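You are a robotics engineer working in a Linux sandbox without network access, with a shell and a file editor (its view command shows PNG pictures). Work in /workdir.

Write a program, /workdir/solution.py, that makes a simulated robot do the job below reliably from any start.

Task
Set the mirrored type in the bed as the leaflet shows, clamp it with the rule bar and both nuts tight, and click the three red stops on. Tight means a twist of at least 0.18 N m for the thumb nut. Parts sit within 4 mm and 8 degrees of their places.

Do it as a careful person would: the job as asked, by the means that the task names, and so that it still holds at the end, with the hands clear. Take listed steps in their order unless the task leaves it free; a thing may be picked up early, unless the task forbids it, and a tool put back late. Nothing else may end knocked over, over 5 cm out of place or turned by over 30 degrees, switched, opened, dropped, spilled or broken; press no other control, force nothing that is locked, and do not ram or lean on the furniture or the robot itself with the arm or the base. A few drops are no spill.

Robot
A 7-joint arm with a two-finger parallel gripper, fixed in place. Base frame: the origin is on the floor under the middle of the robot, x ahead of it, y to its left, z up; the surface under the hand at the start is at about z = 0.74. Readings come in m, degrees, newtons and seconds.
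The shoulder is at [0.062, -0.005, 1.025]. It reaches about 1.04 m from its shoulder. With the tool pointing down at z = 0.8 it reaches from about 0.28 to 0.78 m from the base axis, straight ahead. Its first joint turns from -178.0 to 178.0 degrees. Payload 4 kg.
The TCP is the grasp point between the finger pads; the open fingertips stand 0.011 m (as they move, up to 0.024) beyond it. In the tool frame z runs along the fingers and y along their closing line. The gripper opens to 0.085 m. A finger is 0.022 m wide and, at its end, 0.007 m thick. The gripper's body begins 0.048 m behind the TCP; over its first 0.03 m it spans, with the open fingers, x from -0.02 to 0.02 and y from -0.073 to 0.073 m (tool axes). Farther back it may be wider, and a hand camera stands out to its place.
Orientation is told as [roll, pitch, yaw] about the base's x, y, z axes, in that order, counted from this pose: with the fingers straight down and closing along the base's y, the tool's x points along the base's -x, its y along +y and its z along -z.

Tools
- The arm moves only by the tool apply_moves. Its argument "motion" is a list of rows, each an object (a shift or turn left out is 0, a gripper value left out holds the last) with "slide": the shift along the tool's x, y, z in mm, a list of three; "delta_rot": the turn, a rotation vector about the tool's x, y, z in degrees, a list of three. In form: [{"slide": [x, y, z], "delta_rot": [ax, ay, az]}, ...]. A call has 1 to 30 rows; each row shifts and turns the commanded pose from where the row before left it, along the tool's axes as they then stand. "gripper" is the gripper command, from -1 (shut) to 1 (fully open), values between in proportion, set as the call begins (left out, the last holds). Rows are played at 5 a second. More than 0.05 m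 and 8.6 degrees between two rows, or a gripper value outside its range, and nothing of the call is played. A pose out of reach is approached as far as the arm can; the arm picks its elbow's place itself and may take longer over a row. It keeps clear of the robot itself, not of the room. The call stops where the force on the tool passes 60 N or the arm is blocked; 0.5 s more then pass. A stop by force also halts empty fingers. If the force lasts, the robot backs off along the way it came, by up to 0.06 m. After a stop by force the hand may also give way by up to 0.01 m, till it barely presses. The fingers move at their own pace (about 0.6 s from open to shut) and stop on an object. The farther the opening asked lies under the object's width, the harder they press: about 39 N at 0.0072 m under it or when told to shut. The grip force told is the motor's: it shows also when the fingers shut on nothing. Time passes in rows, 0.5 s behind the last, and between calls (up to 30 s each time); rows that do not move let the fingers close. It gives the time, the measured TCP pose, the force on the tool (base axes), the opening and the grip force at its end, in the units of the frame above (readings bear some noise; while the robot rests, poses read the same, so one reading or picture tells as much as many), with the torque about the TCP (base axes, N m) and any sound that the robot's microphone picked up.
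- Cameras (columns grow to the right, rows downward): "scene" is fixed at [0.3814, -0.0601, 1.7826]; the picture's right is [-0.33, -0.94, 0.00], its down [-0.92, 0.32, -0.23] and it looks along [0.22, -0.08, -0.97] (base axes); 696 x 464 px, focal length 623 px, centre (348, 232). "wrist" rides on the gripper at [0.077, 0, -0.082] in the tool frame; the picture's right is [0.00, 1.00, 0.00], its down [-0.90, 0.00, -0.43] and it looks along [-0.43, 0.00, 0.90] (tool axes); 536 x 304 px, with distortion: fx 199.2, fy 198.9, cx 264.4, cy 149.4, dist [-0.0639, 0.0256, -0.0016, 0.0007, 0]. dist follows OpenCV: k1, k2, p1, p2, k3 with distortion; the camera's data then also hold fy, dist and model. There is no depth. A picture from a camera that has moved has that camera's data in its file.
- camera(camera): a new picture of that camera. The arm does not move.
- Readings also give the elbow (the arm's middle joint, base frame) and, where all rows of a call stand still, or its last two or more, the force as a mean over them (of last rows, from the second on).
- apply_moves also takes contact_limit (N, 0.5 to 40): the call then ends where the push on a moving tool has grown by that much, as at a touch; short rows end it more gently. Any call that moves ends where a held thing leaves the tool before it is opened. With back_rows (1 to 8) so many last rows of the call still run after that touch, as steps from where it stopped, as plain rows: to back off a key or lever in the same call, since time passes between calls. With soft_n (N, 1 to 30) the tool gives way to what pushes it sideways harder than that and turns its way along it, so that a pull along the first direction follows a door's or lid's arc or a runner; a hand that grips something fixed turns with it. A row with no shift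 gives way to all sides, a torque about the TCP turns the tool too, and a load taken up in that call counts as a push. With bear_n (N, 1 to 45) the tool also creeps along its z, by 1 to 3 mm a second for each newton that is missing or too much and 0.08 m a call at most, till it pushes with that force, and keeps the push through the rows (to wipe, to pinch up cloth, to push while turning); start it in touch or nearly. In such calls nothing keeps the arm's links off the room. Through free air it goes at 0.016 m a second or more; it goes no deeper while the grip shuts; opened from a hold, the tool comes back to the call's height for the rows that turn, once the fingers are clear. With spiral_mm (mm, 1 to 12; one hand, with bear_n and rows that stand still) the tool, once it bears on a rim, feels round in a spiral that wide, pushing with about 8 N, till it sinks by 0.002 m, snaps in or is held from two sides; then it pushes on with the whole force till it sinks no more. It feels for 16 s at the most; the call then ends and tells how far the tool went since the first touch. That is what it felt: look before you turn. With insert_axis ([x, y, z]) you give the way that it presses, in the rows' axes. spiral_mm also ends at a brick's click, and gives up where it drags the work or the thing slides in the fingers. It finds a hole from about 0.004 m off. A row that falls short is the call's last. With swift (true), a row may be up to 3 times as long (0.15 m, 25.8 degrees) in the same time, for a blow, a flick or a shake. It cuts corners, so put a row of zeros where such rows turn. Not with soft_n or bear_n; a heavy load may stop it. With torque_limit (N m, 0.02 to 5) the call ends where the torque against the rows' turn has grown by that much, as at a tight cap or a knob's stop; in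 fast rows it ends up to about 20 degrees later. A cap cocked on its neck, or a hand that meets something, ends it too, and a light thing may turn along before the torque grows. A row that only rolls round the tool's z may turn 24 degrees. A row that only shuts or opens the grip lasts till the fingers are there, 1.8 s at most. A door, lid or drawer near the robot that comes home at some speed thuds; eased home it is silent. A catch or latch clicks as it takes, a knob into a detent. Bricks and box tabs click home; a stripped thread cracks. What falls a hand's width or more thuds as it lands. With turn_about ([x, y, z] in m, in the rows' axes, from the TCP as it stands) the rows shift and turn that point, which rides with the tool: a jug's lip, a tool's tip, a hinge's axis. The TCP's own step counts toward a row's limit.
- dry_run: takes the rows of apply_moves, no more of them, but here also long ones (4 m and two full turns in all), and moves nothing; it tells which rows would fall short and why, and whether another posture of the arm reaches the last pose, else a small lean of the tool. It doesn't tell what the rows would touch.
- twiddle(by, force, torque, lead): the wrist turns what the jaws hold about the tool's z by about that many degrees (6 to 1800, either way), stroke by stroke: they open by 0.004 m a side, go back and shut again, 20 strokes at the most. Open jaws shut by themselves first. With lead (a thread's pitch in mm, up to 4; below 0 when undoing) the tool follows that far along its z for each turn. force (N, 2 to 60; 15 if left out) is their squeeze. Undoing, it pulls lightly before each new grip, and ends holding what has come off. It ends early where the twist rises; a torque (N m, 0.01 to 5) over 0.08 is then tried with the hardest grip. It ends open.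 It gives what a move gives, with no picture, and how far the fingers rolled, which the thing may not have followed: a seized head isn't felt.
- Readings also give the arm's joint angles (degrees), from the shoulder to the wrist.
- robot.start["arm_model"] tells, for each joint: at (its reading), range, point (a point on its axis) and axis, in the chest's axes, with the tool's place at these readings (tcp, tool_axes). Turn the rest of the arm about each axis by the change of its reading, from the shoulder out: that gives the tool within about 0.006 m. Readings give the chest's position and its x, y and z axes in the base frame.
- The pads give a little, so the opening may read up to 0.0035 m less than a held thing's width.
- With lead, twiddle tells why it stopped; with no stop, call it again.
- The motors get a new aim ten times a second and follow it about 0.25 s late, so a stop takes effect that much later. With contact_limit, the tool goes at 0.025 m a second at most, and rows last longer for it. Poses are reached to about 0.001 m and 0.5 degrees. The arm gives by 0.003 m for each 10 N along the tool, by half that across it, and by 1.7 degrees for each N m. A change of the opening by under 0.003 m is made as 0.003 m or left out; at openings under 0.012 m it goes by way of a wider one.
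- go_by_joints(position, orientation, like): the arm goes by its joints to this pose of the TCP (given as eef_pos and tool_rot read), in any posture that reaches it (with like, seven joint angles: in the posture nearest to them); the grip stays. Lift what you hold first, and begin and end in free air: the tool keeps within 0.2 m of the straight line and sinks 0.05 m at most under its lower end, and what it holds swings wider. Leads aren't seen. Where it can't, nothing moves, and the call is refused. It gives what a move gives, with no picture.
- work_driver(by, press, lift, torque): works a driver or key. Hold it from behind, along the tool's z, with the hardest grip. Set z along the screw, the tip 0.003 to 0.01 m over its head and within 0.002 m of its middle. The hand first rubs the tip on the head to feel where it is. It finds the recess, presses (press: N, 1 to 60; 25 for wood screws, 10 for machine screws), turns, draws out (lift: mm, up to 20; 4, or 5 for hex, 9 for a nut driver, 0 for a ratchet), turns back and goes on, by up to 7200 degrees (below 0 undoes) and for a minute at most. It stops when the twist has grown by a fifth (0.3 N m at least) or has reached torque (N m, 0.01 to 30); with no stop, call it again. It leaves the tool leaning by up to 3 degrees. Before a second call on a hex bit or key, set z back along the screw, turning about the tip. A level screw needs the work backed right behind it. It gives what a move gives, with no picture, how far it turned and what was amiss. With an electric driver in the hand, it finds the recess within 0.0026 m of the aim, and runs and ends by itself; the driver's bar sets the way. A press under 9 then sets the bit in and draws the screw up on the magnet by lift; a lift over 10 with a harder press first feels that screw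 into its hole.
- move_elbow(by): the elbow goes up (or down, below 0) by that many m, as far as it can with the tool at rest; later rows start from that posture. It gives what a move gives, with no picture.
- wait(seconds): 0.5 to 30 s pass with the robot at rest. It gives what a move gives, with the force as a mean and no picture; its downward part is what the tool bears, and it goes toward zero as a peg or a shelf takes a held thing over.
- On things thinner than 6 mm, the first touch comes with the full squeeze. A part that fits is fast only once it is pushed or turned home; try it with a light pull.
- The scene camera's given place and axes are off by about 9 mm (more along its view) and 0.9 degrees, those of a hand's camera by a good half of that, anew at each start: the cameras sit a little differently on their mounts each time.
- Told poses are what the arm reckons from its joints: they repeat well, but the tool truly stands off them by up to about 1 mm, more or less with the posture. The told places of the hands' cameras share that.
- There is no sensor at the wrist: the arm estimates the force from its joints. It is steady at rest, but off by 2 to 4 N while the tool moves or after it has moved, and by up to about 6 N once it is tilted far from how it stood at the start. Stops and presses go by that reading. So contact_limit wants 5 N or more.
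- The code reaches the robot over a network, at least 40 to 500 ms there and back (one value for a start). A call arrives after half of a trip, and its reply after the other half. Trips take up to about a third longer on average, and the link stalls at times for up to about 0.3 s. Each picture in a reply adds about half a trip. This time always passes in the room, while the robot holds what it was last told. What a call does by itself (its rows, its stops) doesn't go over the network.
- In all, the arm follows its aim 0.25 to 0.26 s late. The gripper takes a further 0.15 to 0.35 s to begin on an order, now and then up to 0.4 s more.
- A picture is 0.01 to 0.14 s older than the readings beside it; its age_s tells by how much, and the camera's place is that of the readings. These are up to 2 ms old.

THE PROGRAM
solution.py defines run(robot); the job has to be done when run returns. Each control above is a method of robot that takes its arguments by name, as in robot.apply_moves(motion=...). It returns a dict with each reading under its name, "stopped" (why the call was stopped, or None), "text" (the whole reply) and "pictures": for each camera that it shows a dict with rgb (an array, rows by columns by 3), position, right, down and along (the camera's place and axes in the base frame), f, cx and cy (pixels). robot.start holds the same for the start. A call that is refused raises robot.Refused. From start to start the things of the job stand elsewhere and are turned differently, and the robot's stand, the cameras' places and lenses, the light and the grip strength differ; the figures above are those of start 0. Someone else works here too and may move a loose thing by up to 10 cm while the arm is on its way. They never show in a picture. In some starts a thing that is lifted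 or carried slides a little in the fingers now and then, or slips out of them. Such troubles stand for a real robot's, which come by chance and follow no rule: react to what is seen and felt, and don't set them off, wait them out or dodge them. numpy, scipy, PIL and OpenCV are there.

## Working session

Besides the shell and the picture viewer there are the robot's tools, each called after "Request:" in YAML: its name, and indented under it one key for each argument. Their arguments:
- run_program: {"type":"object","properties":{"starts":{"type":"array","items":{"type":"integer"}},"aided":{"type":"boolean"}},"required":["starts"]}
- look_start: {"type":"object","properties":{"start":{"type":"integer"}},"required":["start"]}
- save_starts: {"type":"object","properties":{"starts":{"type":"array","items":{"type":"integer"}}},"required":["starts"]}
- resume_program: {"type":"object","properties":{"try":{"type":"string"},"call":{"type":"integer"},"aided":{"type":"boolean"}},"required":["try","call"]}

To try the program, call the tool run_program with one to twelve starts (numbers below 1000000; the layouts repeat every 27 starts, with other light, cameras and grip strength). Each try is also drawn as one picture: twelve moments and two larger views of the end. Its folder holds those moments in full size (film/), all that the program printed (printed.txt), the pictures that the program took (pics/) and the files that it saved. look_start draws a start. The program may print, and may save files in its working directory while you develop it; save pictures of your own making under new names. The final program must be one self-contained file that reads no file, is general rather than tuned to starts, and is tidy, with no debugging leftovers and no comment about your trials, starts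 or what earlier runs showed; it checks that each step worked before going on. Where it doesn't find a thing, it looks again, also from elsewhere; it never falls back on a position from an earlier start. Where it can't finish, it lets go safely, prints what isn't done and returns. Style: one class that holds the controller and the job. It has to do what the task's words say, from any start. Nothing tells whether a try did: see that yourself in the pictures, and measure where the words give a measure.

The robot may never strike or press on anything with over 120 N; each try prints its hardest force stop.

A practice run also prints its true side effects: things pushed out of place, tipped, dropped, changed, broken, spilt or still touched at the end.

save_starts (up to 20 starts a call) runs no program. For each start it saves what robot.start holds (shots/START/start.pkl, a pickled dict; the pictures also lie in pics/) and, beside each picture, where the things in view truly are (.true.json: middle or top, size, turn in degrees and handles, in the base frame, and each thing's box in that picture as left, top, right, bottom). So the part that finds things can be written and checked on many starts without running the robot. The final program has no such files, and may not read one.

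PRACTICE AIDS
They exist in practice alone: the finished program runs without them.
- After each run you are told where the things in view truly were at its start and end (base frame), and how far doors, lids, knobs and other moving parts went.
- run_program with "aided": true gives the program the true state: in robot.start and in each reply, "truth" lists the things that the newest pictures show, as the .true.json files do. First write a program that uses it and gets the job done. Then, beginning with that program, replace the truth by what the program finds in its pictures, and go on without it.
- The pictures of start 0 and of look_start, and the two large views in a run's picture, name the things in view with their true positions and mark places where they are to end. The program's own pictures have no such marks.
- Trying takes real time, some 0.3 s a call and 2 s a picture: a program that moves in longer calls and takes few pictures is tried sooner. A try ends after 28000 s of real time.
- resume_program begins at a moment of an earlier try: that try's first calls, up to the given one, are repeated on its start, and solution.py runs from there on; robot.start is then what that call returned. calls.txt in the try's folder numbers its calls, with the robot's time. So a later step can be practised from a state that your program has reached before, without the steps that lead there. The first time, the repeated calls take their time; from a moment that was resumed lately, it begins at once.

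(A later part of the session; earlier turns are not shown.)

```bash
cd /workdir/dev; cat src/c_arm.py src/d_see.py
```

```text
class Typesetter:
    """The controller and the job. A step that can't be done raises RuntimeError."""

    def __init__(self, robot):
        self.robot = robot
        model = robot.start["arm_model"]
        joints = 1000 * np.array(model["point"])
        self.shoulder = 1000 * np.array(robot.start["chest position"]) + (*joints[0, :2], joints[1, 2])
        self.links = np.linalg.norm(np.diff([*joints[1::2], 1000 * np.array(model["tcp"])], axis=0), axis=1)
        self.limits = np.array(model["range"])
        self.mount = MOUNT
        self.table = 740.0
        self.bed, self.board, self.leaflet = (Record(form=form, pose=None) for form in (BED, BOARD, LEAFLET))
        forms = [*BLOCKS.items(), ("rule bar", BAR), ("first nut", NUT), ("second nut", NUT),
                 ("first stop", STOP), ("second stop", STOP), ("third stop", STOP)]
        self.parts = [Record(name=name, form=form, pose=None, last_seen=None, way_known=False, seat=None)
                      for name, form in forms]
        self.blocks, self.bar, self.nuts, self.stops = self.parts[:10], self.parts[10], self.parts[11:13], self.parts[13:]
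        self.held = self.grip = self.held_width = None
        self.untouched = True
        self.note(robot.start)

    # ---------------------------------------------------------------------------------------- arm

    def note(self, reply):
        """Keeps a reply's readings; tells whether the call ran to its end."""
        self.reply = reply
        self.tool = frame(Rotation.from_euler("xyz", reply["tool_rot"], degrees=True).as_matrix(),
                          1000 * np.array(reply["eef_pos"])) @ DOWN
        self.joints = np.array(reply["joint angles"])
        self.opening = 1000 * reply["grip_width"]
        self.force = np.array(reply["ft_force"])
        return not reply["stopped"]

    def postures(self, tools):
        """The easiest joint angles for each tool pose, and their strain: infinite if there are none."""
        upper, fore, hand = self.links
        swivel = np.radians([0, 15, -15, 30, -30, 45, -45, 60, -60])[:, None, None]
        line = tools[:, :3, 3] - hand * tools[:, :3, 2] - self.shoulder
        span = np.linalg.norm(line, axis=1, keepdims=True)
        line, spare, span = line / span, upper + fore - span[:, 0], np.minimum(span, upper + fore - 1)
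        side = np.cross(line, Z) / np.hypot(line[:, :1], line[:, 1:2])
        ahead = (span ** 2 + upper ** 2 - fore ** 2) / (2 * span)
        elbow = ahead * line + np.sqrt(np.maximum(upper ** 2 - ahead ** 2, 0)) * (
            np.cos(swivel) * np.cross(side, line) + np.sin(swivel) * side)
        q1, q2 = bearing(elbow), lean(elbow / upper)
        arm = (turn(Z, q1) @ turn(Y, q2))[..., :3, :3]
        forearm = ((span * line - elbow)[..., None, :] @ arm)[..., 0, :] / fore
        q3, q4 = -bearing(forearm), lean(forearm)
        arm = arm @ (turn(Z, -q3) @ turn(Y, q4))[..., :3, :3]
        wrist = np.swapaxes(arm, -1, -2) @ (tools @ turn(Z, 180))[:, :3, :3]
        q5, q6, q7 = -bearing(wrist[..., 2]), lean(wrist[..., 2]), -bearing(wrist[..., 2, :] * (-1, 1, 0))
        joints = wrapped(np.concatenate([np.stack([q1, q2, q3, q4, q5 + flip, q6 * way, q7 + flip], -1)
                                         for flip, way in ((0, 1), (180, -1))]))
        room = np.minimum(joints - self.limits[:, 0], self.limits[:, 1] - joints)[..., [0, 1, 2, 4, 5, 6]].min(-1)
        strain = ((np.tile(swivel[..., 0], (2, 1)) / 0.8) ** 2 + (joints[..., 4] / 130) ** 2 + np.exp(-room / 12)
                  + 2 * np.exp(-abs(joints[..., 5]) / 12) + 2 * np.exp(-np.maximum(spare, 0) / 12))
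        strain[(room < 5) | (spare < 8) | (joints[..., 3] > self.limits[3, 1] - 5)] = np.inf
        best = strain.argmin(0), np.arange(len(tools))
        return joints[best], strain[best]

    def tool_at(self, joints):
        pose = frame(place=self.shoulder)
        for k, (link, way) in enumerate(zip(self.links, (1, -1, -1))):
            pose = pose @ turn(Z, way * joints[..., 2 * k]) @ turn(Y, joints[..., 2 * k + 1]) @ shift(z=link)
        return pose @ turn(Z, 180 - joints[..., 6])

    def rows(self, poses, pace):
        """Rows that lead from the tool's pose through the given ones, at most so many mm each."""
        rows, here = [], self.tool
        for pose in poses:
            step = step_of(inverse(here) @ pose)
            count = int(max(np.linalg.norm(step[:3]) / pace, np.linalg.norm(step[3:]) / min(8, pace))) + 1
            for k in range(count):
                row = step_of(inverse(pose_of(step * k / count)) @ pose_of(step * (k + 1) / count))
                rows.append({"slide": row[:3].tolist(), "delta_rot": row[3:].tolist()})
            here = pose
        return rows

    def play(self, rows, **options):
        return all(self.note(self.robot.apply_moves(motion=rows[k:k + 30], **options)) for k in range(0, len(rows), 30))

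    def move(self, pose, pace=15, **options):
        return self.play(self.rows([pose], pace) + [{}], **options)

    def nudge(self, vector, pace=2, **options):
        """Shifts the commanded pose, which under load is not the measured one."""
        return self.move(frame(place=vector) @ self.tool, pace, **options)

    def trim(self, pose, near):
        """Takes up most of what the joints' friction has left of a move through free air."""
        for _ in range(2):
            miss = step_of(inverse(self.tool) @ pose)
            if max(np.linalg.norm(miss[:3]), np.linalg.norm(miss[3:])) > near:
                self.move(between(self.tool, pose, 0.7))

    def set_opening(self, opening):
        self.play([{}], gripper=float(np.clip(2 * opening / FULL_OPENING - 1, -1, 1)))

    # ---------------------------------------------------------------------------------- clearance

    def things(self, but=()):
        return [thing for thing in (self.bed, self.board, self.leaflet, *self.parts)
                if thing.pose is not None and thing is not self.held and not any(thing is other for other in but)]

    def clearance(self, poses, boxes, things):
        """The gaps that boxes, at each of the poses, leave to the table and to the given things."""
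        gap = carried(poses, corners(boxes))[..., 2].reshape(len(poses), len(boxes), 8).min(2) - self.table
        moving, half = solids(poses, boxes)
        extent = (abs(moving[..., :3, :3]) * half[:, None]).sum(-1)
        for thing in things:
            points = carried(thing.pose, thing.form.corners)
            near = ((moving[..., :3, 3] + extent > points.min(0) - 25)
                    & (moving[..., :3, 3] - extent < points.max(0) + 25)).all(-1)
            if near.any():
                first = moving[near], np.broadcast_to(half, extent.shape)[near]
                gap[near] = np.minimum(gap[near], gaps(first, solids(thing.pose, thing.form.boxes)))
        return gap

    def raised(self, tool, spare=0.0):
        """The pose, or one straight above it, where the hand and its load pass over all that lies about."""
        points = corners(hand_boxes(self.opening))
        if self.held:
            points = np.vstack([points, carried(self.grip, self.held.form.corners)])
        return shift(z=max(self.table + 56 + spare - carried(tool, points)[:, 2].min(), 0)) @ tool

    def passes_leaflet(self, poses):
        things = [self.leaflet] if self.leaflet.pose is not None else []
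        poses = np.array([between(a, b, share) for a, b in zip(poses, poses[1:]) for share in (0.33, 0.67, 1)])
        gap = self.clearance(poses, hand_boxes(self.opening), things).min()
        return min(gap, self.clearance(poses @ self.grip, self.held.form.boxes, things).min() if self.held else gap) > 5

    def route(self, goal, posture):
        """Poses that lead over everything to the goal, turning the way that the wrist allows."""
        start, end = self.raised(self.tool), self.raised(goal)
        span = max(abs(posture - self.joints).max() / 20, np.linalg.norm(end[:3, 3] - start[:3, 3]) / 80)
        shares = np.linspace(0, 1, int(span) + 3)[1:-1, None]
        turns = self.tool_at(self.joints + shares * (posture - self.joints))
        if np.linalg.norm(step_of(inverse(start) @ end)[3:]) < 100 and abs(posture - self.joints)[6] < 150:
            turns = np.array([between(start, end, share) for share in shares[:, 0]])
        for detour in (0, 30, 60, 100, 150):
            places = start[:3, 3] + shares * (end - start)[:3, 3]
            places += detour * np.minimum(5 * shares * (1 - shares), 1) * (-1, 0, 0.5)
            poses = [start, *map(self.raised, frame(turns[:, :3, :3], places)), end, goal]
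            if self.passes_leaflet(poses):
                return poses
        return None

    def reaches(self, poses):
        steps = [step_of(inverse(a) @ b) for a, b in zip([self.tool, *poses], poses)]
        try:
            reply = self.robot.dry_run(motion=[{"slide": s[:3].tolist(), "delta_rot": s[3:].tolist()} for s in steps])
        except self.robot.Refused:
            return False
        return "would fall short" not in reply

    def go_by_joints(self, goal):
        """Changes the arm's posture, well above the work, on the way to a pose over the goal."""
        for spare, back in ((60, 0), (100, 40), (150, 100), (220, 160)):
            start, end = (self.raised(shift(-back * (pose[0, 3] > 550)) @ pose, spare) for pose in (self.tool, goal))
            (posture,), (strain,) = self.postures(end[None])
            swing = self.tool_at(self.joints + np.linspace(0, 1, 12)[:, None] * (posture - self.joints))
            swing = frame(place=np.linspace(1, 0, 12)[:, None] * (start - swing[0])[:3, 3]) @ swing
            if strain < np.inf and self.passes_leaflet(swing) and all(
                    self.raised(pose, 20)[2, 3] == pose[2, 3] for pose in swing):
                self.play(self.rows([self.raised(self.tool), start], 25))
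                angles = Rotation.from_matrix((end @ DOWN)[:3, :3]).as_euler("xyz", degrees=True)
                try:
                    return self.note(self.robot.go_by_joints(position=(end[:3, 3] / 1000).tolist(),
                                                             orientation=angles.tolist(), like=posture.tolist()))
                except self.robot.Refused:
                    continue
        return False

    def travel(self, goal, then=()):
        """Goes through free air to the goal, in a posture from which the further poses are in reach."""
        (posture,), (strain,) = self.postures(goal[None])
        if strain == np.inf:
            return False
        for by_joints in (False, True):
            if by_joints and not self.go_by_joints(goal):
                return False
            poses = self.route(goal, posture)
            if poses and self.reaches([*poses, *then]):
                eased = between(goal, poses[-3], min(8 / (np.linalg.norm((goal - poses[-3])[:3, 3]) + 1e-6), 0.3))
                poses = [*poses[:-2], eased, goal] if np.allclose(poses[-2], goal) else poses
                if not self.play(self.rows(poses, 22 if self.held else 40) + [{}]):
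                    return False
                if abs(self.joints[2]) > 25 and abs(posture[2]) < 5:
                    self.note(self.robot.move_elbow(by=0.3))
                self.trim(goal, 2)
                return np.linalg.norm((goal - self.tool)[:3, 3]) < 4
        return False

    # ------------------------------------------------------------------------------------- seeing

    def picture(self):
        data = self.robot.camera(camera="wrist")["pictures"]["wrist"]
        axes = Rotation.from_matrix(np.transpose([data["right"], data["down"], data["along"]])).as_matrix()
        return Record(rgb=data["rgb"].astype(np.float32), tool=frame(axes @ MOUNT[:3, :3].T, self.tool[:3, 3]),
                      opening=self.opening, focal=np.array([data["f"], data.get("fy", data["f"])]),
                      centre=np.array([data["cx"], data["cy"]]), dist=data.get("dist", np.zeros(5)))

    def look_at(self, point, distance, heading, slant=20):
        """Takes a picture of a point, as nearly as the arm can from that distance, heading and slant."""
        turns, slants, scales = grid(np.arange(-180, 180, 15), np.arange(0, 61, 10), (1, 1.25, 1.6, 2.1))
        aim = turn(Z, heading + turns) @ turn(Y, 180 - slants) @ turn(Z, 90) @ shift(z=-distance * scales)
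        tools = frame(place=point) @ aim @ turn(X, -8) @ inverse(MOUNT)
        cost = abs(turns) / 30 + abs(slants - slant) / 15 + 4 * (scales - 1) + self.postures(tools)[1]
        order = [k for k in np.argsort(cost)[:150] if cost[k] < np.inf]
        if order:
            clear = self.clearance(tools[order], hand_boxes(self.opening), self.things()).min(1) > 15
            for tool in [tool for tool in tools[order][clear] if self.raised(tool, -8)[2, 3] == tool[2, 3]][:3]:
                if self.travel(tool):
                    return [self.picture()]
        return []

    def in_sight(self, view, points, margin=3):
        """Where points of the base frame show in a view, and whether they are in it and clear of the hand."""
        at = pixels(view, carried(inverse(view.tool @ self.mount), points))
        fingers = hand_boxes(view.opening)[:8] + np.array([-1, 1])[:, None] * (1, 0, 1)
        seen = inside(view, at, margin)
        seen[seen] = ~hidden(carried(inverse(view.tool), points[seen]), self.mount[:3, 3], fingers)
        return at, seen

    def match(self, form, pose, view, reach, screens=()):
        """Pairs a shape's edges that show in a view with the steps in colour next to them."""
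        camera = view.tool @ self.mount
        edges = form.edges[showing(form, (inverse(pose) @ camera)[:3, 3])]
        points = carried(pose, edges[:, AT])
        at, seen = self.in_sight(view, points)
        for thing in screens:
            back = inverse(thing.pose)
            seen &= ~hidden(carried(back, points), (back @ camera)[:3, 3], thing.form.boxes)
        edges, at = edges[seen], at[seen]
        along = pixels(view, carried(inverse(camera) @ pose, edges[:, AT] + 0.1 * edges[:, ALONG])) - at
        normal = along[:, ::-1] * (-1, 1) / (np.linalg.norm(along, axis=1, keepdims=True) + 1e-9)
        offset, contrast = nearest_edges(view, at, normal, edges[:, SIGN], reach) if len(at) else np.zeros((2, 0))
        return Record(view=view, edges=edges, normal=normal, found=at + offset[:, None] * normal, offset=offset,
                      weight=contrast ** 2 / (contrast ** 2 + 0.03 ** 2))

    def adjust(self, pose, matches, prior, give, scale, with_mount=False):
        """Moves a pose, and on request the camera's mount, so that matched edges fall on their steps."""
        stiffness = np.diag(1 / np.square([*give, 5, 5, 5, 0.6, 0.6, 0.6]))
        for _ in range(4):
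            normal = stiffness.copy()
            pull = stiffness @ np.r_[step_of(inverse(prior) @ pose), step_of(inverse(MOUNT) @ self.mount)]
            for m in matches:
                seen_as = inverse(m.view.tool @ self.mount) @ pose
                points = carried(seen_as, m.edges[:, AT])
                miss = ((pixels(m.view, points) - m.found) * m.normal).sum(1)
                slope = np.c_[m.normal, -(m.normal * points[:, :2]).sum(1) / points[:, 2]]
                slope *= m.view.focal[0] / points[:, 2:]
                own = slope @ seen_as[:3, :3]
                rates = np.c_[own, np.radians(np.cross(m.edges[:, AT], own)),
                              -slope * with_mount, -np.radians(np.cross(points, slope)) * with_mount]
                weight = m.weight / (1 + (miss / scale) ** 2)
                normal += rates.T @ (rates * weight[:, None])
                pull += rates.T @ (weight * miss)
            step = -np.linalg.solve(normal, pull)
            pose = pose @ pose_of(step[:6])
            if with_mount:
                self.mount = self.mount @ pose_of(step[6:])
        return pose

    def judge(self, form, pose, views, screens=()):
        """The shares of a shape's plain edges and of its marks that the views bear out."""
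        matches = [self.match(form, pose, view, 2, screens) for view in views]
        hits = np.concatenate([m.weight * np.exp(-0.5 * (m.offset / 0.8) ** 2) for m in matches])
        marks = np.concatenate([m.edges[:, MARK] for m in matches]) > 0
        return Record(form=form, pose=pose, count=len(hits), share=hits.sum() / (len(hits) + 10),
                      mark_count=marks.sum(), mark_share=hits[marks].sum() / (marks.sum() + 5),
                      proof=(hits - 0.25).sum() / np.sqrt(len(hits) + 10))

    def fit(self, form, pose, views, give=(5, 5, 5, 15, 15, 15), reaches=(4, 3, 2, 1.5), screens=()):
        """Refines a pose; give tells how far it may be off along and about the shape's own axes."""
        prior = pose
        for reach in reaches:
            matches = [self.match(form, pose, view, reach, screens) for view in views]
            pose = self.adjust(pose, matches, prior, give, reach / 3)
        return self.judge(form, pose, views, screens)

    def from_above(self, view, middle, half, size):
        """A view laid onto the level plane through a point; rows run along x and columns along y."""
        x, y = np.meshgrid(*[middle[k] + size * np.arange(-half[k], half[k] + 1) for k in (0, 1)], indexing="ij")
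        points = np.dstack([x, y, np.full(x.shape, middle[2])])
        at = pixels(view, carried(inverse(view.tool @ self.mount), points))
        coarse = self.in_sight(view, points[::4, ::4].reshape(-1, 3))[1].reshape(x[::4, ::4].shape)
        known = cv2.erode(coarse.astype(np.uint8), np.ones((3, 3), np.uint8))
        return sampled(view.rgb, at), cv2.resize(known, x.shape[::-1], interpolation=cv2.INTER_NEAREST)

    def search(self, guesses, views, middle, span, size):
        """Slides each guess, a shape with poses, over a level window; gives each pose's best score and place."""
        steps = np.ceil(np.array(span) / size).astype(int)
        border = int(max(np.linalg.norm(carried(poses, form.corners) - middle, axis=-1).max()
                         for form, poses in guesses) * 1.4 / size) + 2
        totals = [np.zeros((len(poses), *(2 * steps + 1)), np.float32) for _, poses in guesses]
        counts = [np.zeros(len(poses)) for _, poses in guesses]
        for view in views:
            maps = edge_maps(*self.from_above(view, middle, 2 * (steps + border), size / 2))
            windows = sliding_window_view(maps, 2 * steps + 1, axis=(1, 2))
            eye = (view.tool @ self.mount)[:3, 3]
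            for (form, poses), total, count in zip(guesses, totals, counts):
                shows = showing(form, carried(inverse(poses), eye[None])[:, 0])
                rays = [carried(poses, form.edges[:, AT] + k * form.edges[:, ALONG]) - eye for k in (0, 0.1)]
                at, ahead = [(eye - middle + ray * (middle[2] - eye[2]) / ray[..., 2:])[..., :2] for ray in rays]
                layer = np.round((bearing(ahead - at) - np.where(form.edges[:, SIGN] < 0, -90, 90)) / 22.5) % 16
                layer = (layer + 16 * abs(form.edges[:, SIGN])).astype(int)
                cell = np.clip(np.round(at / size).astype(int) + border, 0, 2 * border)
                for k, shown in enumerate(shows):
                    total[k] += windows[layer[k, shown], cell[k, shown, 0], cell[k, shown, 1]].sum(0)
                count += shows.sum(1)
        results = []
        for (form, poses), total, count in zip(guesses, totals, counts):
            flat = total.reshape(len(poses), -1)
            offset = (np.transpose(np.unravel_index(flat.argmax(1), total.shape[1:])) - steps) * size
            results.append((flat.max(1) / np.sqrt(count + 20), shift(*offset.T) @ poses))
        return results
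```

```bash
cd /workdir/dev; cat src/e_find.py
```

```text
    # ------------------------------------------------------------------------------------ finding

    def overview(self):
        """Finds the bed and its board from high up."""
        level = self.table + BOARD_THICKNESS
        for heading, height in ((90, 400), (270, 400), (180, 450)):
            views = [view for y in (-80, 160) for view in self.look_at((600, y, self.table), height, heading)]
            if views and all([
                    self.locate(self.bed, turn(Z, np.arange(0, 180, 3)), views, (550, 50, level + BED_THICKNESS), (180, 280)),
                    self.locate(self.board, turn(Z, np.arange(-12, 13, 1.5)), views, (610, 50, level), (120, 280))]):
                return views
        raise RuntimeError("the bed was not found")

    def locate(self, thing, turns, views, middle, span, form=None):
        """Finds a big thing that stands on the level, within a window round the middle."""
        form = form or thing.form
        (scores, poses), = self.search([(form, frame(place=middle) @ turns)], views, np.array(middle, float), span, 4)
        fit = self.fit(form, poses[scores.argmax()], views, (8, 8, 3, 0.5, 0.5, 3), (6, 4, 3, 2))
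        DBG('locate', form.kind, step_of(fit.pose).round(1), round(fit.share, 2), fit.count)
        thing.pose = fit.pose
        return fit.share > 0.3

    def calibrate(self):
        """Fits the camera's mount and the bed's pose together, to views from all round."""
        views = [view for heading, distance, slant in ((90, 200, 15), (140, 230, 35), (180, 190, 10), (220, 230, 35),
                                                       (270, 200, 15), (320, 260, 20), (40, 260, 20))
                 for view in self.look_at(self.bed.pose[:3, 3], distance, heading, slant)]
        fits = []
        for flip in (0, 180):
            self.mount, pose = MOUNT, self.bed.pose @ turn(Z, flip)
            for reach in (14, 10, 7, 5, 3, 2, 1.5):
                matches = [self.match(BED_RIM if reach > 6 else BED, pose, view, reach) for view in views]
                pose = self.adjust(pose, matches, self.bed.pose @ turn(Z, flip), (10, 10, 5, 0.3, 0.3, 5), reach / 3, True)
            fits.append((self.judge(BED, pose, views), self.mount))
        fit, self.mount = max(fits, key=lambda pair: pair[0].mark_share)
        DBG('calib', len(views), step_of(fit.pose).round(2), step_of(inverse(MOUNT) @ self.mount).round(2),
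            [(round(f.share, 2), round(f.mark_share, 2)) for f, _ in fits], views=views)
        self.bed.pose = fit.pose
        self.table = fit.pose[2, 3] - BED_THICKNESS - BOARD_THICKNESS
        return views

    def sweep(self, reach=440, distance=215):
        """Pictures of the whole work area, from two sides."""
        x, y = self.board.pose[:2, 3]
        return [view for heading, way in ((90, 1), (270, -1)) for offset in np.arange(-reach, reach + 1, 110)
                for view in self.look_at((x + 20 * way, y + way * offset, self.table), distance, heading)]

    def find_surroundings(self, views):
        level = shift(*self.board.pose[:2, 3], self.table + BOARD_THICKNESS) @ turn(Z, bearing(self.board.pose[:3, 0]))
        self.board.pose = self.fit(BOARD, level, views, (8, 8, 0.01, 0.01, 0.01, 2), (9, 6, 4, 2), [self.bed]).pose
        self.locate(self.leaflet, turn(Z, np.arange(-21, 22, 3)) @ turn(Y, -LEAFLET_LEAN), views,
                    self.board.pose[:3, 3] + (250, 0, -3), (90, 260), LEAFLET_FOOT)
        fit = self.fit(LEAFLET, self.leaflet.pose, views, (5, 5, 5, 2, 3, 2), (9, 6, 4, 2))
        DBG('leaflet', step_of(fit.pose).round(1), round(fit.share, 2), fit.count, step_of(self.board.pose))
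        self.leaflet.pose = fit.pose

    def level_at(self, points):
        """The height of the table, the board or the bed under each point."""
        levels = np.full(points.shape[:-1], self.table)
        for thing in (self.board, self.bed):
            over = (abs(carried(inverse(thing.pose), points)[..., :2]) < thing.form.boxes[0, 1, :2]).all(-1)
            levels = np.where(over, thing.pose[2, 3], levels)
        return levels

    def mosaic(self, views, middle, half):
        """Maps a level window: gives its points, its colours, and how much edges of all directions crowd there."""
        steps = (np.array(half) / 1.5).astype(int)
        points = middle + 1.5 * np.dstack(np.meshgrid(*[np.arange(-n, n + 1) for n in (*steps, 0)], indexing="ij"))
        colour = crowd = total = 0
        for view in views:
            patch, known = self.from_above(view, middle, steps, 1.5)
            shade = np.log(cv2.GaussianBlur(patch, (0, 0), 0.7) + 40)
            rows, columns = (cv2.Sobel(shade, cv2.CV_32F, *order) / 8 for order in ((0, 1), (1, 0)))
            a, b, c = (rows * rows).mean(2), (rows * columns).mean(2), (columns * columns).mean(2)
            sharp = known * (a + c) / ((a + c) ** 2 + 0.03 ** 4)
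            a, b, c, seen = (cv2.GaussianBlur(np.float32(m), (0, 0), 4.7) for m in (a * sharp, b * sharp, c * sharp, known))
            ray = points - (view.tool @ self.mount)[:3, 3]
            weight = known * seen ** 4 * (ray[..., 2] ** 2 / (ray ** 2).sum(-1)) ** 2
            crowd += weight * ((a + c) / 2 - np.hypot((a - c) / 2, b))
            colour, total = colour + weight[..., None] * patch, total + weight
        total = total + 0.05
        free = carried(inverse(self.leaflet.pose), points)
        free = (free[..., 2] > 12) | (abs(free[..., 1]) > 230)
        return points, free[..., None] * colour / total[..., None], free * crowd / total

    def best_views(self, views, point, count=4):
        """The views that show a point largest, spread over several sides."""
        round_it = point + 22 * np.array([X, Y, -X, -Y])
        rays = np.array([(view.tool @ self.mount)[:3, 3] - point for view in views])
        distance = np.linalg.norm(rays, axis=1)
        worth = np.array([self.in_sight(view, round_it)[1].mean() ** 3 for view in views]) / distance ** 2
        chosen = []
        while len(chosen) < count and worth.max() > 1e-6:
            chosen.append(worth.argmax())
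            worth = worth * np.clip(np.linalg.norm(rays / distance[:, None] - rays[chosen[-1]] / distance[chosen[-1]], axis=1), 0, 0.7)
        return [views[k] for k in chosen]

    def ways_to_lie(self, form, point):
        """The poses in which a part may rest over a point: flat on each level there, or tilted over a step."""
        ring = np.c_[circle(24, 24), np.zeros(24)]
        levels = self.level_at(point + ring)
        yaws = turn(Z, np.arange(0, 180 if len(form.spins) > 1 else 360, 7.5))
        turns = np.concatenate([rest[None] if len(form.spins) > 2 and rest[2, 2] > 0.9 else
                                (yaws if rest[2, 2] > 0.9 else turn(Z, np.arange(0, 360, 10))) @ rest
                                for rest in form.rests[:3 if self.untouched else None]])
        poses = [laid(form, turns, *point[:2], level) for level in np.unique(levels)]
        uphill = (levels - levels.mean()) @ ring
        if np.ptp(levels) > 1 and uphill.any():
            axis = np.cross(uphill / np.linalg.norm(uphill), Z)
            poses += [laid(form, turn(axis, tilt) @ turns, *point[:2], levels.min() + (form.kind == "nut") * 0.1 * tilt)
                      for tilt in (14, 26, 38)]
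        return np.concatenate(poses)

    def identify(self, forms, point, views, span=16):
        """Fits each of the shapes to whatever lies near a point; gives the fits, the best first."""
        middle = np.r_[point[:2], self.level_at(point[None])[0] + 13]
        views = self.best_views(views, middle)
        if not views:
            return []
        results = self.search([(form, self.ways_to_lie(form, middle)) for form in forms], views, middle, (span, span), 2)
        best = max(scores.max() for scores, _ in results)
        fits = []
        for form, (scores, poses) in zip(forms, results):
            tried = []
            for k in np.argsort(-scores)[:30]:
                if len(tried) < (4 if scores[k] > 0.85 * best else 1) and scores[k] > 0.55 * best and all(
                        np.linalg.norm(step_of(inverse(pose) @ poses[k])) > 25 for pose in tried):
                    tried.append(poses[k])
            fits += [self.fit(form, pose, views) for pose in tried]
        return sorted(fits, key=lambda fit: -fit.proof)

    def find_bar(self, views, points, colour):
        """Looks for the bar where a strip of its size is yellowest."""
        yellow = np.float32(np.log((colour[::2, ::2, 1] + 15) / (colour[::2, ::2, 2] + 15)))
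        yellow = np.clip(yellow - np.percentile(yellow, 80), 0, 0.5)
        across, along = np.mgrid[-36:37, -36:37] * 3
        strips = [np.float32((abs(across * np.cos(a) + along * np.sin(a)) < 105) & (abs(along * np.cos(a) - across * np.sin(a)) < 17))
                  for a in np.radians(np.arange(0, 180, 4))]
        scores = np.array([cv2.filter2D(yellow, -1, strip / strip.sum(), borderType=cv2.BORDER_CONSTANT) for strip in strips])
        step, row, column = np.unravel_index(scores.argmax(), scores.shape)
        point = points[2 * row, 2 * column]
        yaws, rolls, pitches = grid(4 * step + np.arange(-6, 7, 1.5), np.arange(-40, 41, 10), (-3, 0, 3))
        turns = turn(Z, yaws) @ turn(Y, pitches) @ turn(X, rolls)
        poses = np.concatenate([laid(BAR, turns, *point[:2], self.table + rise) for rise in (0, BOARD_THICKNESS, 17)])
        views = [view for end in (-70, 70) for view in self.best_views(views, point + end * turn(Z, 4 * step)[:3, 0], 3)]
        (scores, poses), = self.search([(BAR, poses)], views, point, (20, 20), 2.5)
        fits = [self.fit(BAR, poses[k], views, (8, 5, 5, 15, 4, 4), (5, 4, 3, 2, 1.5)) for k in np.argsort(-scores)[:6]]
        return max(fits, key=lambda fit: fit.proof)

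    def hue_fits(self, fit, views):
        """Whether the colour where a fit puts a part is that part's: red, grey or wooden."""
        spots = middle_of(fit.form, fit.pose) + 0.6 * (carried(fit.pose, fit.form.corners) - middle_of(fit.form, fit.pose))
        colours = [sampled(view.rgb, at[None])[0][seen] for view in views for at, seen in [self.in_sight(view, spots)]]
        red, green, blue = np.log(np.concatenate(colours).mean(0) + 15)
        fit.hue = np.round([red - green, red - blue], 2)
        return fit.form.kind == ("stop" if red - green > 0.45 else "block" if red - blue > 0.2 else "nut")

    def recognise(self, forms, point, views):
        """The believable fits of the shapes at a point, the best first."""
        views = self.best_views(views, point)
        return [fit for fit in self.identify(forms, point, views) if fit.share > 0.45 and self.hue_fits(fit, views)]

    def loose(self):
        return [part for part in self.parts if part.seat is None and part is not self.held]

    def lose(self, part):
        if part.pose is not None:
            part.last_seen = middle_of(part.form, part.pose)
        part.pose, part.way_known, part.seat = None, False, None

    def take_stock(self, views, middle, half):
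        """Checks the loose parts that the views show, then looks for the missing ones in a window."""
        for part in [part for part in self.loose() if part.pose is not None]:
            fit = self.fit(part.form, part.pose, self.best_views(views, middle_of(part.form, part.pose)) or views[:1],
                           screens=self.things(but=[part]))
            if fit.count > 0.8 * len(part.form.edges):
                part.pose = fit.pose
                if fit.share < 0.5:
                    DBG('gone', part.name, fit=fit)
                    self.lose(part)
        points, colour, crowd = self.mosaic(views, np.r_[middle[:2], self.table + 16], half)

        def blank(form, pose):
            crowd[(abs(carried(inverse(pose), points) - form.middle) < np.ptp(form.corners, axis=0) / 2 + 12).all(-1)] = 0

        if self.bar.pose is None:
            fit = self.find_bar(views, points, colour)
            DBG('bar', fit=fit)
            self.bar.pose = fit.pose if fit.share > 0.5 else None
        for thing in self.things(but=[self.bed, self.board, self.leaflet]):
            blank(thing.form, thing.pose)
        crowd[self.level_at(points) > self.board.pose[2, 3]] *= 0.3 if self.untouched else 0.7
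        crowd = cv2.GaussianBlur(crowd, (0, 0), 3)
        small = [part for part in self.loose() if part is not self.bar]
        forms = list({id(part.form): part.form for part in small}.values())
        for _ in range(40):
            if crowd.max() < 0.05 or all(part.pose is not None for part in small):
                break
            point, peak = points[np.unravel_index(crowd.argmax(), crowd.shape)], crowd.max()
            crowd[np.linalg.norm(points - point, axis=-1) < 14] = 0
            fits = self.recognise(forms, point, views)
            if fits and fits[0].share > 0.55 and fits[0].form.kind == "block" and not self.is_plain(fits):
                DBG('doubt', fits=fits[:3])
                fits = self.recognise(forms, middle_of(fits[0].form, fits[0].pose), self.inspect(fits[0]) or views)
            DBG('peak', point.round(), round(peak, 3), fits=fits[:2])
            missing = [part for part in small if part.pose is None]
            if fits and fits[0].form.kind == "block" and self.is_plain(fits):
                missing = [part for part in small if part.form is fits[0].form]
            fits = [fit for fit in fits if fit.share > 0.55 and fit.proof > 0.8 * fits[0].proof
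                    and any(part.form is fit.form for part in missing) and self.lies_free(fit)]
            if fits:
                next(part for part in missing if part.form is fits[0].form).pose = fits[0].pose
                blank(fits[0].form, fits[0].pose)

    def seek(self, part):
        """Looks for a missing part: first round where it was, then everywhere."""
        if part.pose is None and part.last_seen is not None:
            spot = np.r_[part.last_seen[:2], self.table]
            views = [view for heading, slant in ((90, 12), (180, 25), (270, 12)) for view in self.look_at(spot, 270, heading, slant)]
            DBG('seek', part.name, spot, views=views, state=state(self))
            if views:
                self.take_stock(views, spot, (250, 250) if part is self.bar else (150, 150))
        for reach, distance in ((440, 215), (550, 260)):
            if part.pose is None:
                self.take_stock(self.sweep(reach, distance), self.board.pose[:3, 3] + (25, 0, 0), (330, reach + 80))
        if part.pose is None:
            raise RuntimeError(f"the {part.name} was not found")

    @staticmethod
    def is_plain(fits):
        """Whether the best fit of a block is good and well ahead of any other block or way round."""
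        rivals = [fit.proof for fit in fits if fit.form is not fits[0].form or min(
            np.linalg.norm(step_of(inverse(fits[0].pose @ spin) @ fit.pose)[3:]) for spin in fit.form.spins) > 45]
        return fits[0].share > 0.6 and fits[0].mark_share > 0.55 and max(rivals, default=0) < 0.9 * fits[0].proof

    def lies_free(self, fit):
        """Whether a fit has a place of its own, on or just over what lies there."""
        others = self.things(but=[self.board, self.leaflet])
        low = carried(fit.pose, fit.form.corners)[:, 2].min() - self.level_at(middle_of(fit.form, fit.pose)[None])[0]
        return self.clearance(fit.pose[None], fit.form.boxes, others).min() > -5 and low < 15

    def inspect(self, thing):
        """Close pictures of a thing, from two sides of its z axis if that points sideways."""
        middle, axis = middle_of(thing.form, thing.pose), thing.pose[:3, 2]
        aims = [(bearing(-axis) + side, 45) for side in (-25, 25)] if lean(axis) > 50 else [(120, 20), (240, 20)]
        return [view for heading, slant in [*aims, (aims[0][0] + 100, 15)]
                for view in self.look_at(middle, 140, heading, slant)]

    def bore_darkness(self, pose, views):
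        """How much darker than its rim the middle of a stop's foot, and of its top, looks; None if unseen."""
        ends = []
        for z, way in ((0, -1), (STOP_HEIGHT, 1)):
            spots = carried(pose, np.c_[np.vstack([circle(1.2, 8), circle(5, 16)]), np.full(24, z)])
            shades = []
            for view in views:
                ray = (view.tool @ self.mount)[:3, 3] - spots.mean(0)
                at, seen = self.in_sight(view, spots)
                if seen.all() and way * pose[:3, 2] @ ray > 0.4 * np.linalg.norm(ray):
                    red = sampled(view.rgb, at[None])[0, :, 0] + 10
                    shades.append(1 - red[:8].mean() / np.median(red[8:]))
            ends.append(np.mean(shades) if shades else None)
        return ends

    def find_bore(self, stop):
        """Turns a stop's pose so that its foot is the end with the bore."""
        middle, axis = middle_of(STOP, stop.pose), stop.pose[:3, 2]
        views = []
        for aside in (0, 35):
            aims = [(180, 10)] if abs(axis[2]) > 0.7 else [(bearing(axis) + aside + end, 50) for end in (0, 180)]
            views += [view for heading, slant in aims for view in self.look_at(middle, 130, heading, slant)]
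            fit = self.fit(STOP, stop.pose, views) if views else None
            if not fit or fit.share < 0.5:
                return self.lose(stop)
            foot, top = (0.2 if end is None else end for end in self.bore_darkness(fit.pose, views))
            DBG('bore', foot, top, fit=fit, views=views)
            if abs(foot - top) > 0.1:
                break
        stop.pose = fit.pose if foot > top else fit.pose @ shift(z=STOP_HEIGHT) @ turn(X, 180)
        stop.way_known = True
```

```bash
cd /workdir/dev; cat src/f_hand.py
```

```text
    # ----------------------------------------------------------------------------------- handling

    def ease(self, tools, width, spare, things):
        """What each tool pose costs when jaws that are open by so much spare close on a width there."""
        flat = tools.reshape(-1, 4, 4)
        cost = np.where(flat[:, 2, 2] < -0.33, (flat[:, 2, 2] + 1) ** 2, np.inf)
        for back, boxes in ((0, np.vstack([hand_boxes(width + spare), hand_boxes(width)[:2]])),
                            (25, hand_boxes(width + spare))):
            live = np.flatnonzero(cost < np.inf)
            if len(live):
                gap = self.clearance(flat[live] @ shift(z=-back), boxes, things)
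                pads = np.delete(gap, np.s_[4:13], 1).min(1)
                rest = gap[:, 4:13].min(1)
                cost[live] += np.where((pads > 1) & (rest > 3), np.exp(1 - pads) + np.exp((3 - rest) / 4), np.inf)
            live = np.flatnonzero(cost < np.inf)
            if len(live):
                cost[live] += 0.5 * self.postures(flat[live] @ shift(z=-1.8 * back))[1]
        return cost.reshape(tools.shape[:-2])

    def plan(self, part, seats, straight):
        """The best way to take a part from where it lies to one of the seats, if there is one."""
        form, middle = part.form, middle_of(part.form, part.pose)
        things = self.things(but=[part])
        if len(form.spins) > 2:
            part.pose = part.pose @ turn(Z, bearing(part.pose[2, :3]))
        inward = np.cross(middle * (1, 1, 0), Z) / np.hypot(*middle[:2])
        # The jaws square up a part that they meet a little askew.
        askew = np.array([0] if straight else [0, 6, 12])
        starts = (frame(place=middle) @ turn(inward, askew) @ frame(place=-middle))[:, None] @ part.pose @ form.spins
        starts, start_costs = starts.reshape(-1, 4, 4), np.repeat(askew / 4, len(form.spins))
        plans = []
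        for ways in grasps(form, straight):
            for spare in (14, 8):
                takes = self.ease(starts[:, None] @ ways.poses, ways.width, spare, things) + start_costs[:, None]
                costs = takes.min(0) + ways.costs + (14 - spare) / 4
                good = [k for k in np.argsort(costs)[:400] if costs[k] < np.inf]
                if good:
                    puts = self.ease(seats[:, None] @ ways.poses[good], ways.width, 8, things)
                    seat, way = np.unravel_index((puts + costs[good]).argmin(), puts.shape)
                    plans.append(Record(cost=puts[seat, way] + costs[good[way]], seat=seats[seat], width=ways.width,
                                        opening=ways.width + spare, grip=inverse(ways.poses[good[way]]),
                                        tool=starts[takes[:, good[way]].argmin()] @ ways.poses[good[way]]))
        return min((plan for plan in plans if plan.cost < np.inf), key=lambda plan: plan.cost, default=None)

    def free_spots(self, part, count):
        """Level places within easy reach that have the most room round them."""
        x, y = grid(self.board.pose[0, 3] + np.arange(-195, 100, 15), self.board.pose[1, 3] + np.arange(-390, 391, 15))
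        spots = np.c_[x, y, np.zeros(len(x))]
        reach = np.ptp(part.form.corners, axis=0).max() / 2 + 10
        levels = self.level_at(spots[:, None] + np.c_[np.vstack([circle(reach, 16), circle(reach / 2, 8)]), np.zeros(24)])
        spots[:, 2] = levels.max(1)
        room = np.full(len(spots), 110.0)
        for thing in self.things(but=[part, self.board]):
            for low, high in thing.form.boxes:
                local = carried(inverse(thing.pose), spots)
                room = np.minimum(room, np.linalg.norm(local - np.clip(local, low, high), axis=1))
        worth = (room - 0.3 * np.maximum(abs(np.hypot(x, y) - 560) - 60, 0) - 15 * (spots[:, 2] == self.table)
                 - 0.08 * np.linalg.norm(spots - part.pose[:3, 3], axis=1))
        worth[(np.ptp(levels, axis=1) > 1) | (room < reach + 5)] = -np.inf
        chosen = []
        while len(chosen) < count and worth.max() > -np.inf:
            chosen.append(spots[worth.argmax()])
            worth[np.linalg.norm(spots - chosen[-1], axis=1) < 70] = -np.inf
        return chosen

    def plan_regrasp(self, part):
        """A way to put a part down where it is easier to take: upright, or else lying on a side."""
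        for rests in (part.form.rests[:1], part.form.rests[1:3]):
            turns = np.array([turn(Z, yaw) @ rest for rest in rests for yaw in range(0, 360, 20)])
            for spot in self.free_spots(part, 3) if rests else ():
                plan = self.plan(part, laid(part.form, turns, *spot), False)
                if plan:
                    return plan
        return None

    def last_look(self, part):
        """Looks at a part from just over it; gives how far it lies off, or None if it is not as thought."""
        view, others = self.picture(), self.things(but=[part])
        guesses = [(part.form, part.pose)]
        if part.form.kind == "block" and lean(part.pose[:3, 2]) < 45:
            guesses += [(block.form, part.pose @ turn(Z, spin)) for block in self.blocks if block.seat is None
                        for spin in (0, 180)[block is part:3 - len(block.form.spins)]]
        fit, *rivals = [self.fit(form, pose, [view], (1.5, 1.5, 1.5, 3, 3, 3), screens=others) for form, pose in guesses]
        offset = (middle_of(part.form, fit.pose) - middle_of(part.form, part.pose)) * (1, 1, 0)
        DBG('hover', part.name, step_of(inverse(part.pose) @ fit.pose), round(max([r.proof for r in rivals], default=0), 1), fit=fit, views=[view])
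        if fit.share < 0.5 or any(rival.proof > fit.proof + 0.3 for rival in rivals) or np.linalg.norm(offset) > 4:
            return self.lose(part)
        if part.form is STOP and (self.bore_darkness(fit.pose, [view])[1] or 0) > 0.3:
            part.way_known = False
            return None
        if np.linalg.norm(step_of(inverse(part.pose) @ fit.pose)[3:]) > 4:
            part.pose = fit.pose
            return None
        return offset

    def pick(self, part, plan):
        """Takes a part as planned; tells whether it is in the hand."""
        self.set_opening(plan.opening)
        if not self.travel(plan.tool @ shift(z=-45), [plan.tool]):
            DBG('no way')
            return False
        offset = self.last_look(part)
        if offset is None:
            return False
        tool = frame(place=offset) @ plan.tool
        self.move(tool @ shift(z=-24))
        self.move(tool, 5, contact_limit=9)
        self.untouched = False
        miss = step_of(inverse(tool) @ self.tool)
        if np.linalg.norm(miss[:3]) < 2.5:
            self.set_opening(0)
            DBG('closed', miss, round(self.opening, 1), plan.width)
            if abs(self.opening + 1 - plan.width) < 3:
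                slid = (inverse(self.tool) @ tool)[:3, 3] * (1, 0, 1)
                self.held, self.held_width, self.grip = part, plan.width, frame(place=slid) @ plan.grip
                if self.nudge(12 * Z, 6):
                    self.nudge(25 * Z, 15)
                return self.still_held()
            self.set_opening(plan.opening)
        DBG('missed', miss, self.reply['stopped'])
        self.move(self.tool @ shift(z=-45))
        self.lose(part)
        return False

    def still_held(self):
        if self.held and abs(self.opening + 1 - self.held_width) > 3.5:
            DBG('dropped', self.held.name, self.opening, self.reply['stopped'])
            self.held.pose = self.tool @ self.grip
            self.lose(self.held)
            self.held = None
        return self.held is not None

    def see_held(self, view, give):
        """Measures how the part sits in the jaws, where it may have slid; tells whether it was seen."""
        pose = view.tool @ self.grip
        fit = self.fit(self.held.form, pose, [view], give)
        if fit.share < 0.6:
            slides = [view.tool @ shift(x, 0, z) @ turn(Y, pitch) @ self.grip
                      for x, z, pitch in zip(*grid((-4, 0, 4), (0, 4, 8), (-12, 0, 12)))]
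            best = max((self.fit(fit.form, pose, [view], give) for pose in slides), key=lambda fit: fit.proof)
            fit = best if best.proof > fit.proof + 0.5 else fit
        DBG('held', step_of(inverse(pose) @ fit.pose), fit=fit, views=[view], grip=self.grip)
        if fit.share > 0.4:
            self.grip = inverse(view.tool) @ fit.pose
        return fit.share > 0.4

    def let_go(self):
        """Opens the jaws a little and draws the hand back."""
        part, self.held = self.held, None
        part.pose = self.tool @ self.grip
        self.set_opening(self.held_width + 8)
        self.move(self.tool @ shift(z=-15), 6)
        self.move(self.tool @ shift(z=-25))

    def lower(self, height):
        """Goes straight down till the tool is at a height or meets something; gives how far it is still above."""
        for _ in range(3):
            before = self.tool[2, 3]
            if self.nudge((height - 0.8 - before) * Z, 3, contact_limit=6) or before - self.tool[2, 3] < 0.8:
                break
            if self.tool[2, 3] < height + 1 or not self.still_held():
                break
            self.nudge(0.5 * Z)
        return self.tool[2, 3] - height

    def put_down(self, seat):
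        """Sets the held part down on a free spot; tells whether the hand is empty."""
        arrived = self.travel(shift(z=30) @ seat @ inverse(self.grip), [seat @ inverse(self.grip)])
        if self.still_held() and arrived:
            self.see_held(self.picture(), (2, 2, 2, 4, 4, 4))
            tool = seat @ inverse(self.grip)
            self.move(shift(z=8) @ tool)
            above = self.lower(tool[2, 3])
            DBG('put', round(above, 1), self.force)
            if self.still_held() and above < 5:
                part = self.held
                self.let_go()
                part.pose = shift(*(part.pose - seat)[:2, 3]) @ seat
        return not self.still_held()

    def set_aside(self):
        """Frees the hand: puts down what it holds, as it holds it, wherever there is room."""
        part = self.held
        up = (self.tool @ self.grip)[2, :3]
        rest = max(part.form.rests, key=lambda rest: rest[2, :3] @ up + 0.3 * rest[2, 2])
        for spot in self.free_spots(part, 4):
            seats = laid(part.form, turn(Z, np.arange(0, 360, 20)) @ rest, *spot)
            costs = self.ease(shift(z=1.5) @ seats @ inverse(self.grip), self.held_width, 8, self.things())
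            if costs.min() < np.inf and self.put_down(seats[costs.argmin()]):
                return
        self.lower(self.table)
        if self.still_held():
            self.let_go()
            self.lose(part)

    def fetch(self, part, seat):
        """Gets a part into the hand so that it can go to its seat in the bed; gives that seat, spun to suit."""
        for _ in range(12):
            self.seek(part)
            if part.form is STOP and not part.way_known:
                self.find_bore(part)
                continue
            plan = self.plan(part, self.bed.pose @ seat @ part.form.spins, True)
            if plan:
                if self.pick(part, plan):
                    return inverse(self.bed.pose) @ plan.seat
                continue
            plan = self.plan_regrasp(part)
            DBG('regrasp', part.name, plan and (round(plan.cost, 1), plan.width, lean(-plan.tool[:3, 2]).round(), plan.seat[:3, 3].round(), lean(plan.seat[:3, 2]).round()))
            if not plan:
                self.make_room(part)
            elif self.pick(part, plan) and not self.put_down(plan.seat):
                self.set_aside()
        raise RuntimeError(f"the {part.name} could not be taken")

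    def make_room(self, part):
        """Moves away the nearest loose neighbour of a part that the jaws can't get at."""
        others = [other for other in self.loose() if other is not part and other.pose is not None]
        for other in sorted(others, key=lambda other: self.clearance(part.pose[None], part.form.boxes, [other]).min())[:1]:
            plan = self.plan_regrasp(other)
            if plan and self.pick(other, plan) and not self.put_down(plan.seat):
                self.set_aside()
        self.lose(part)
```

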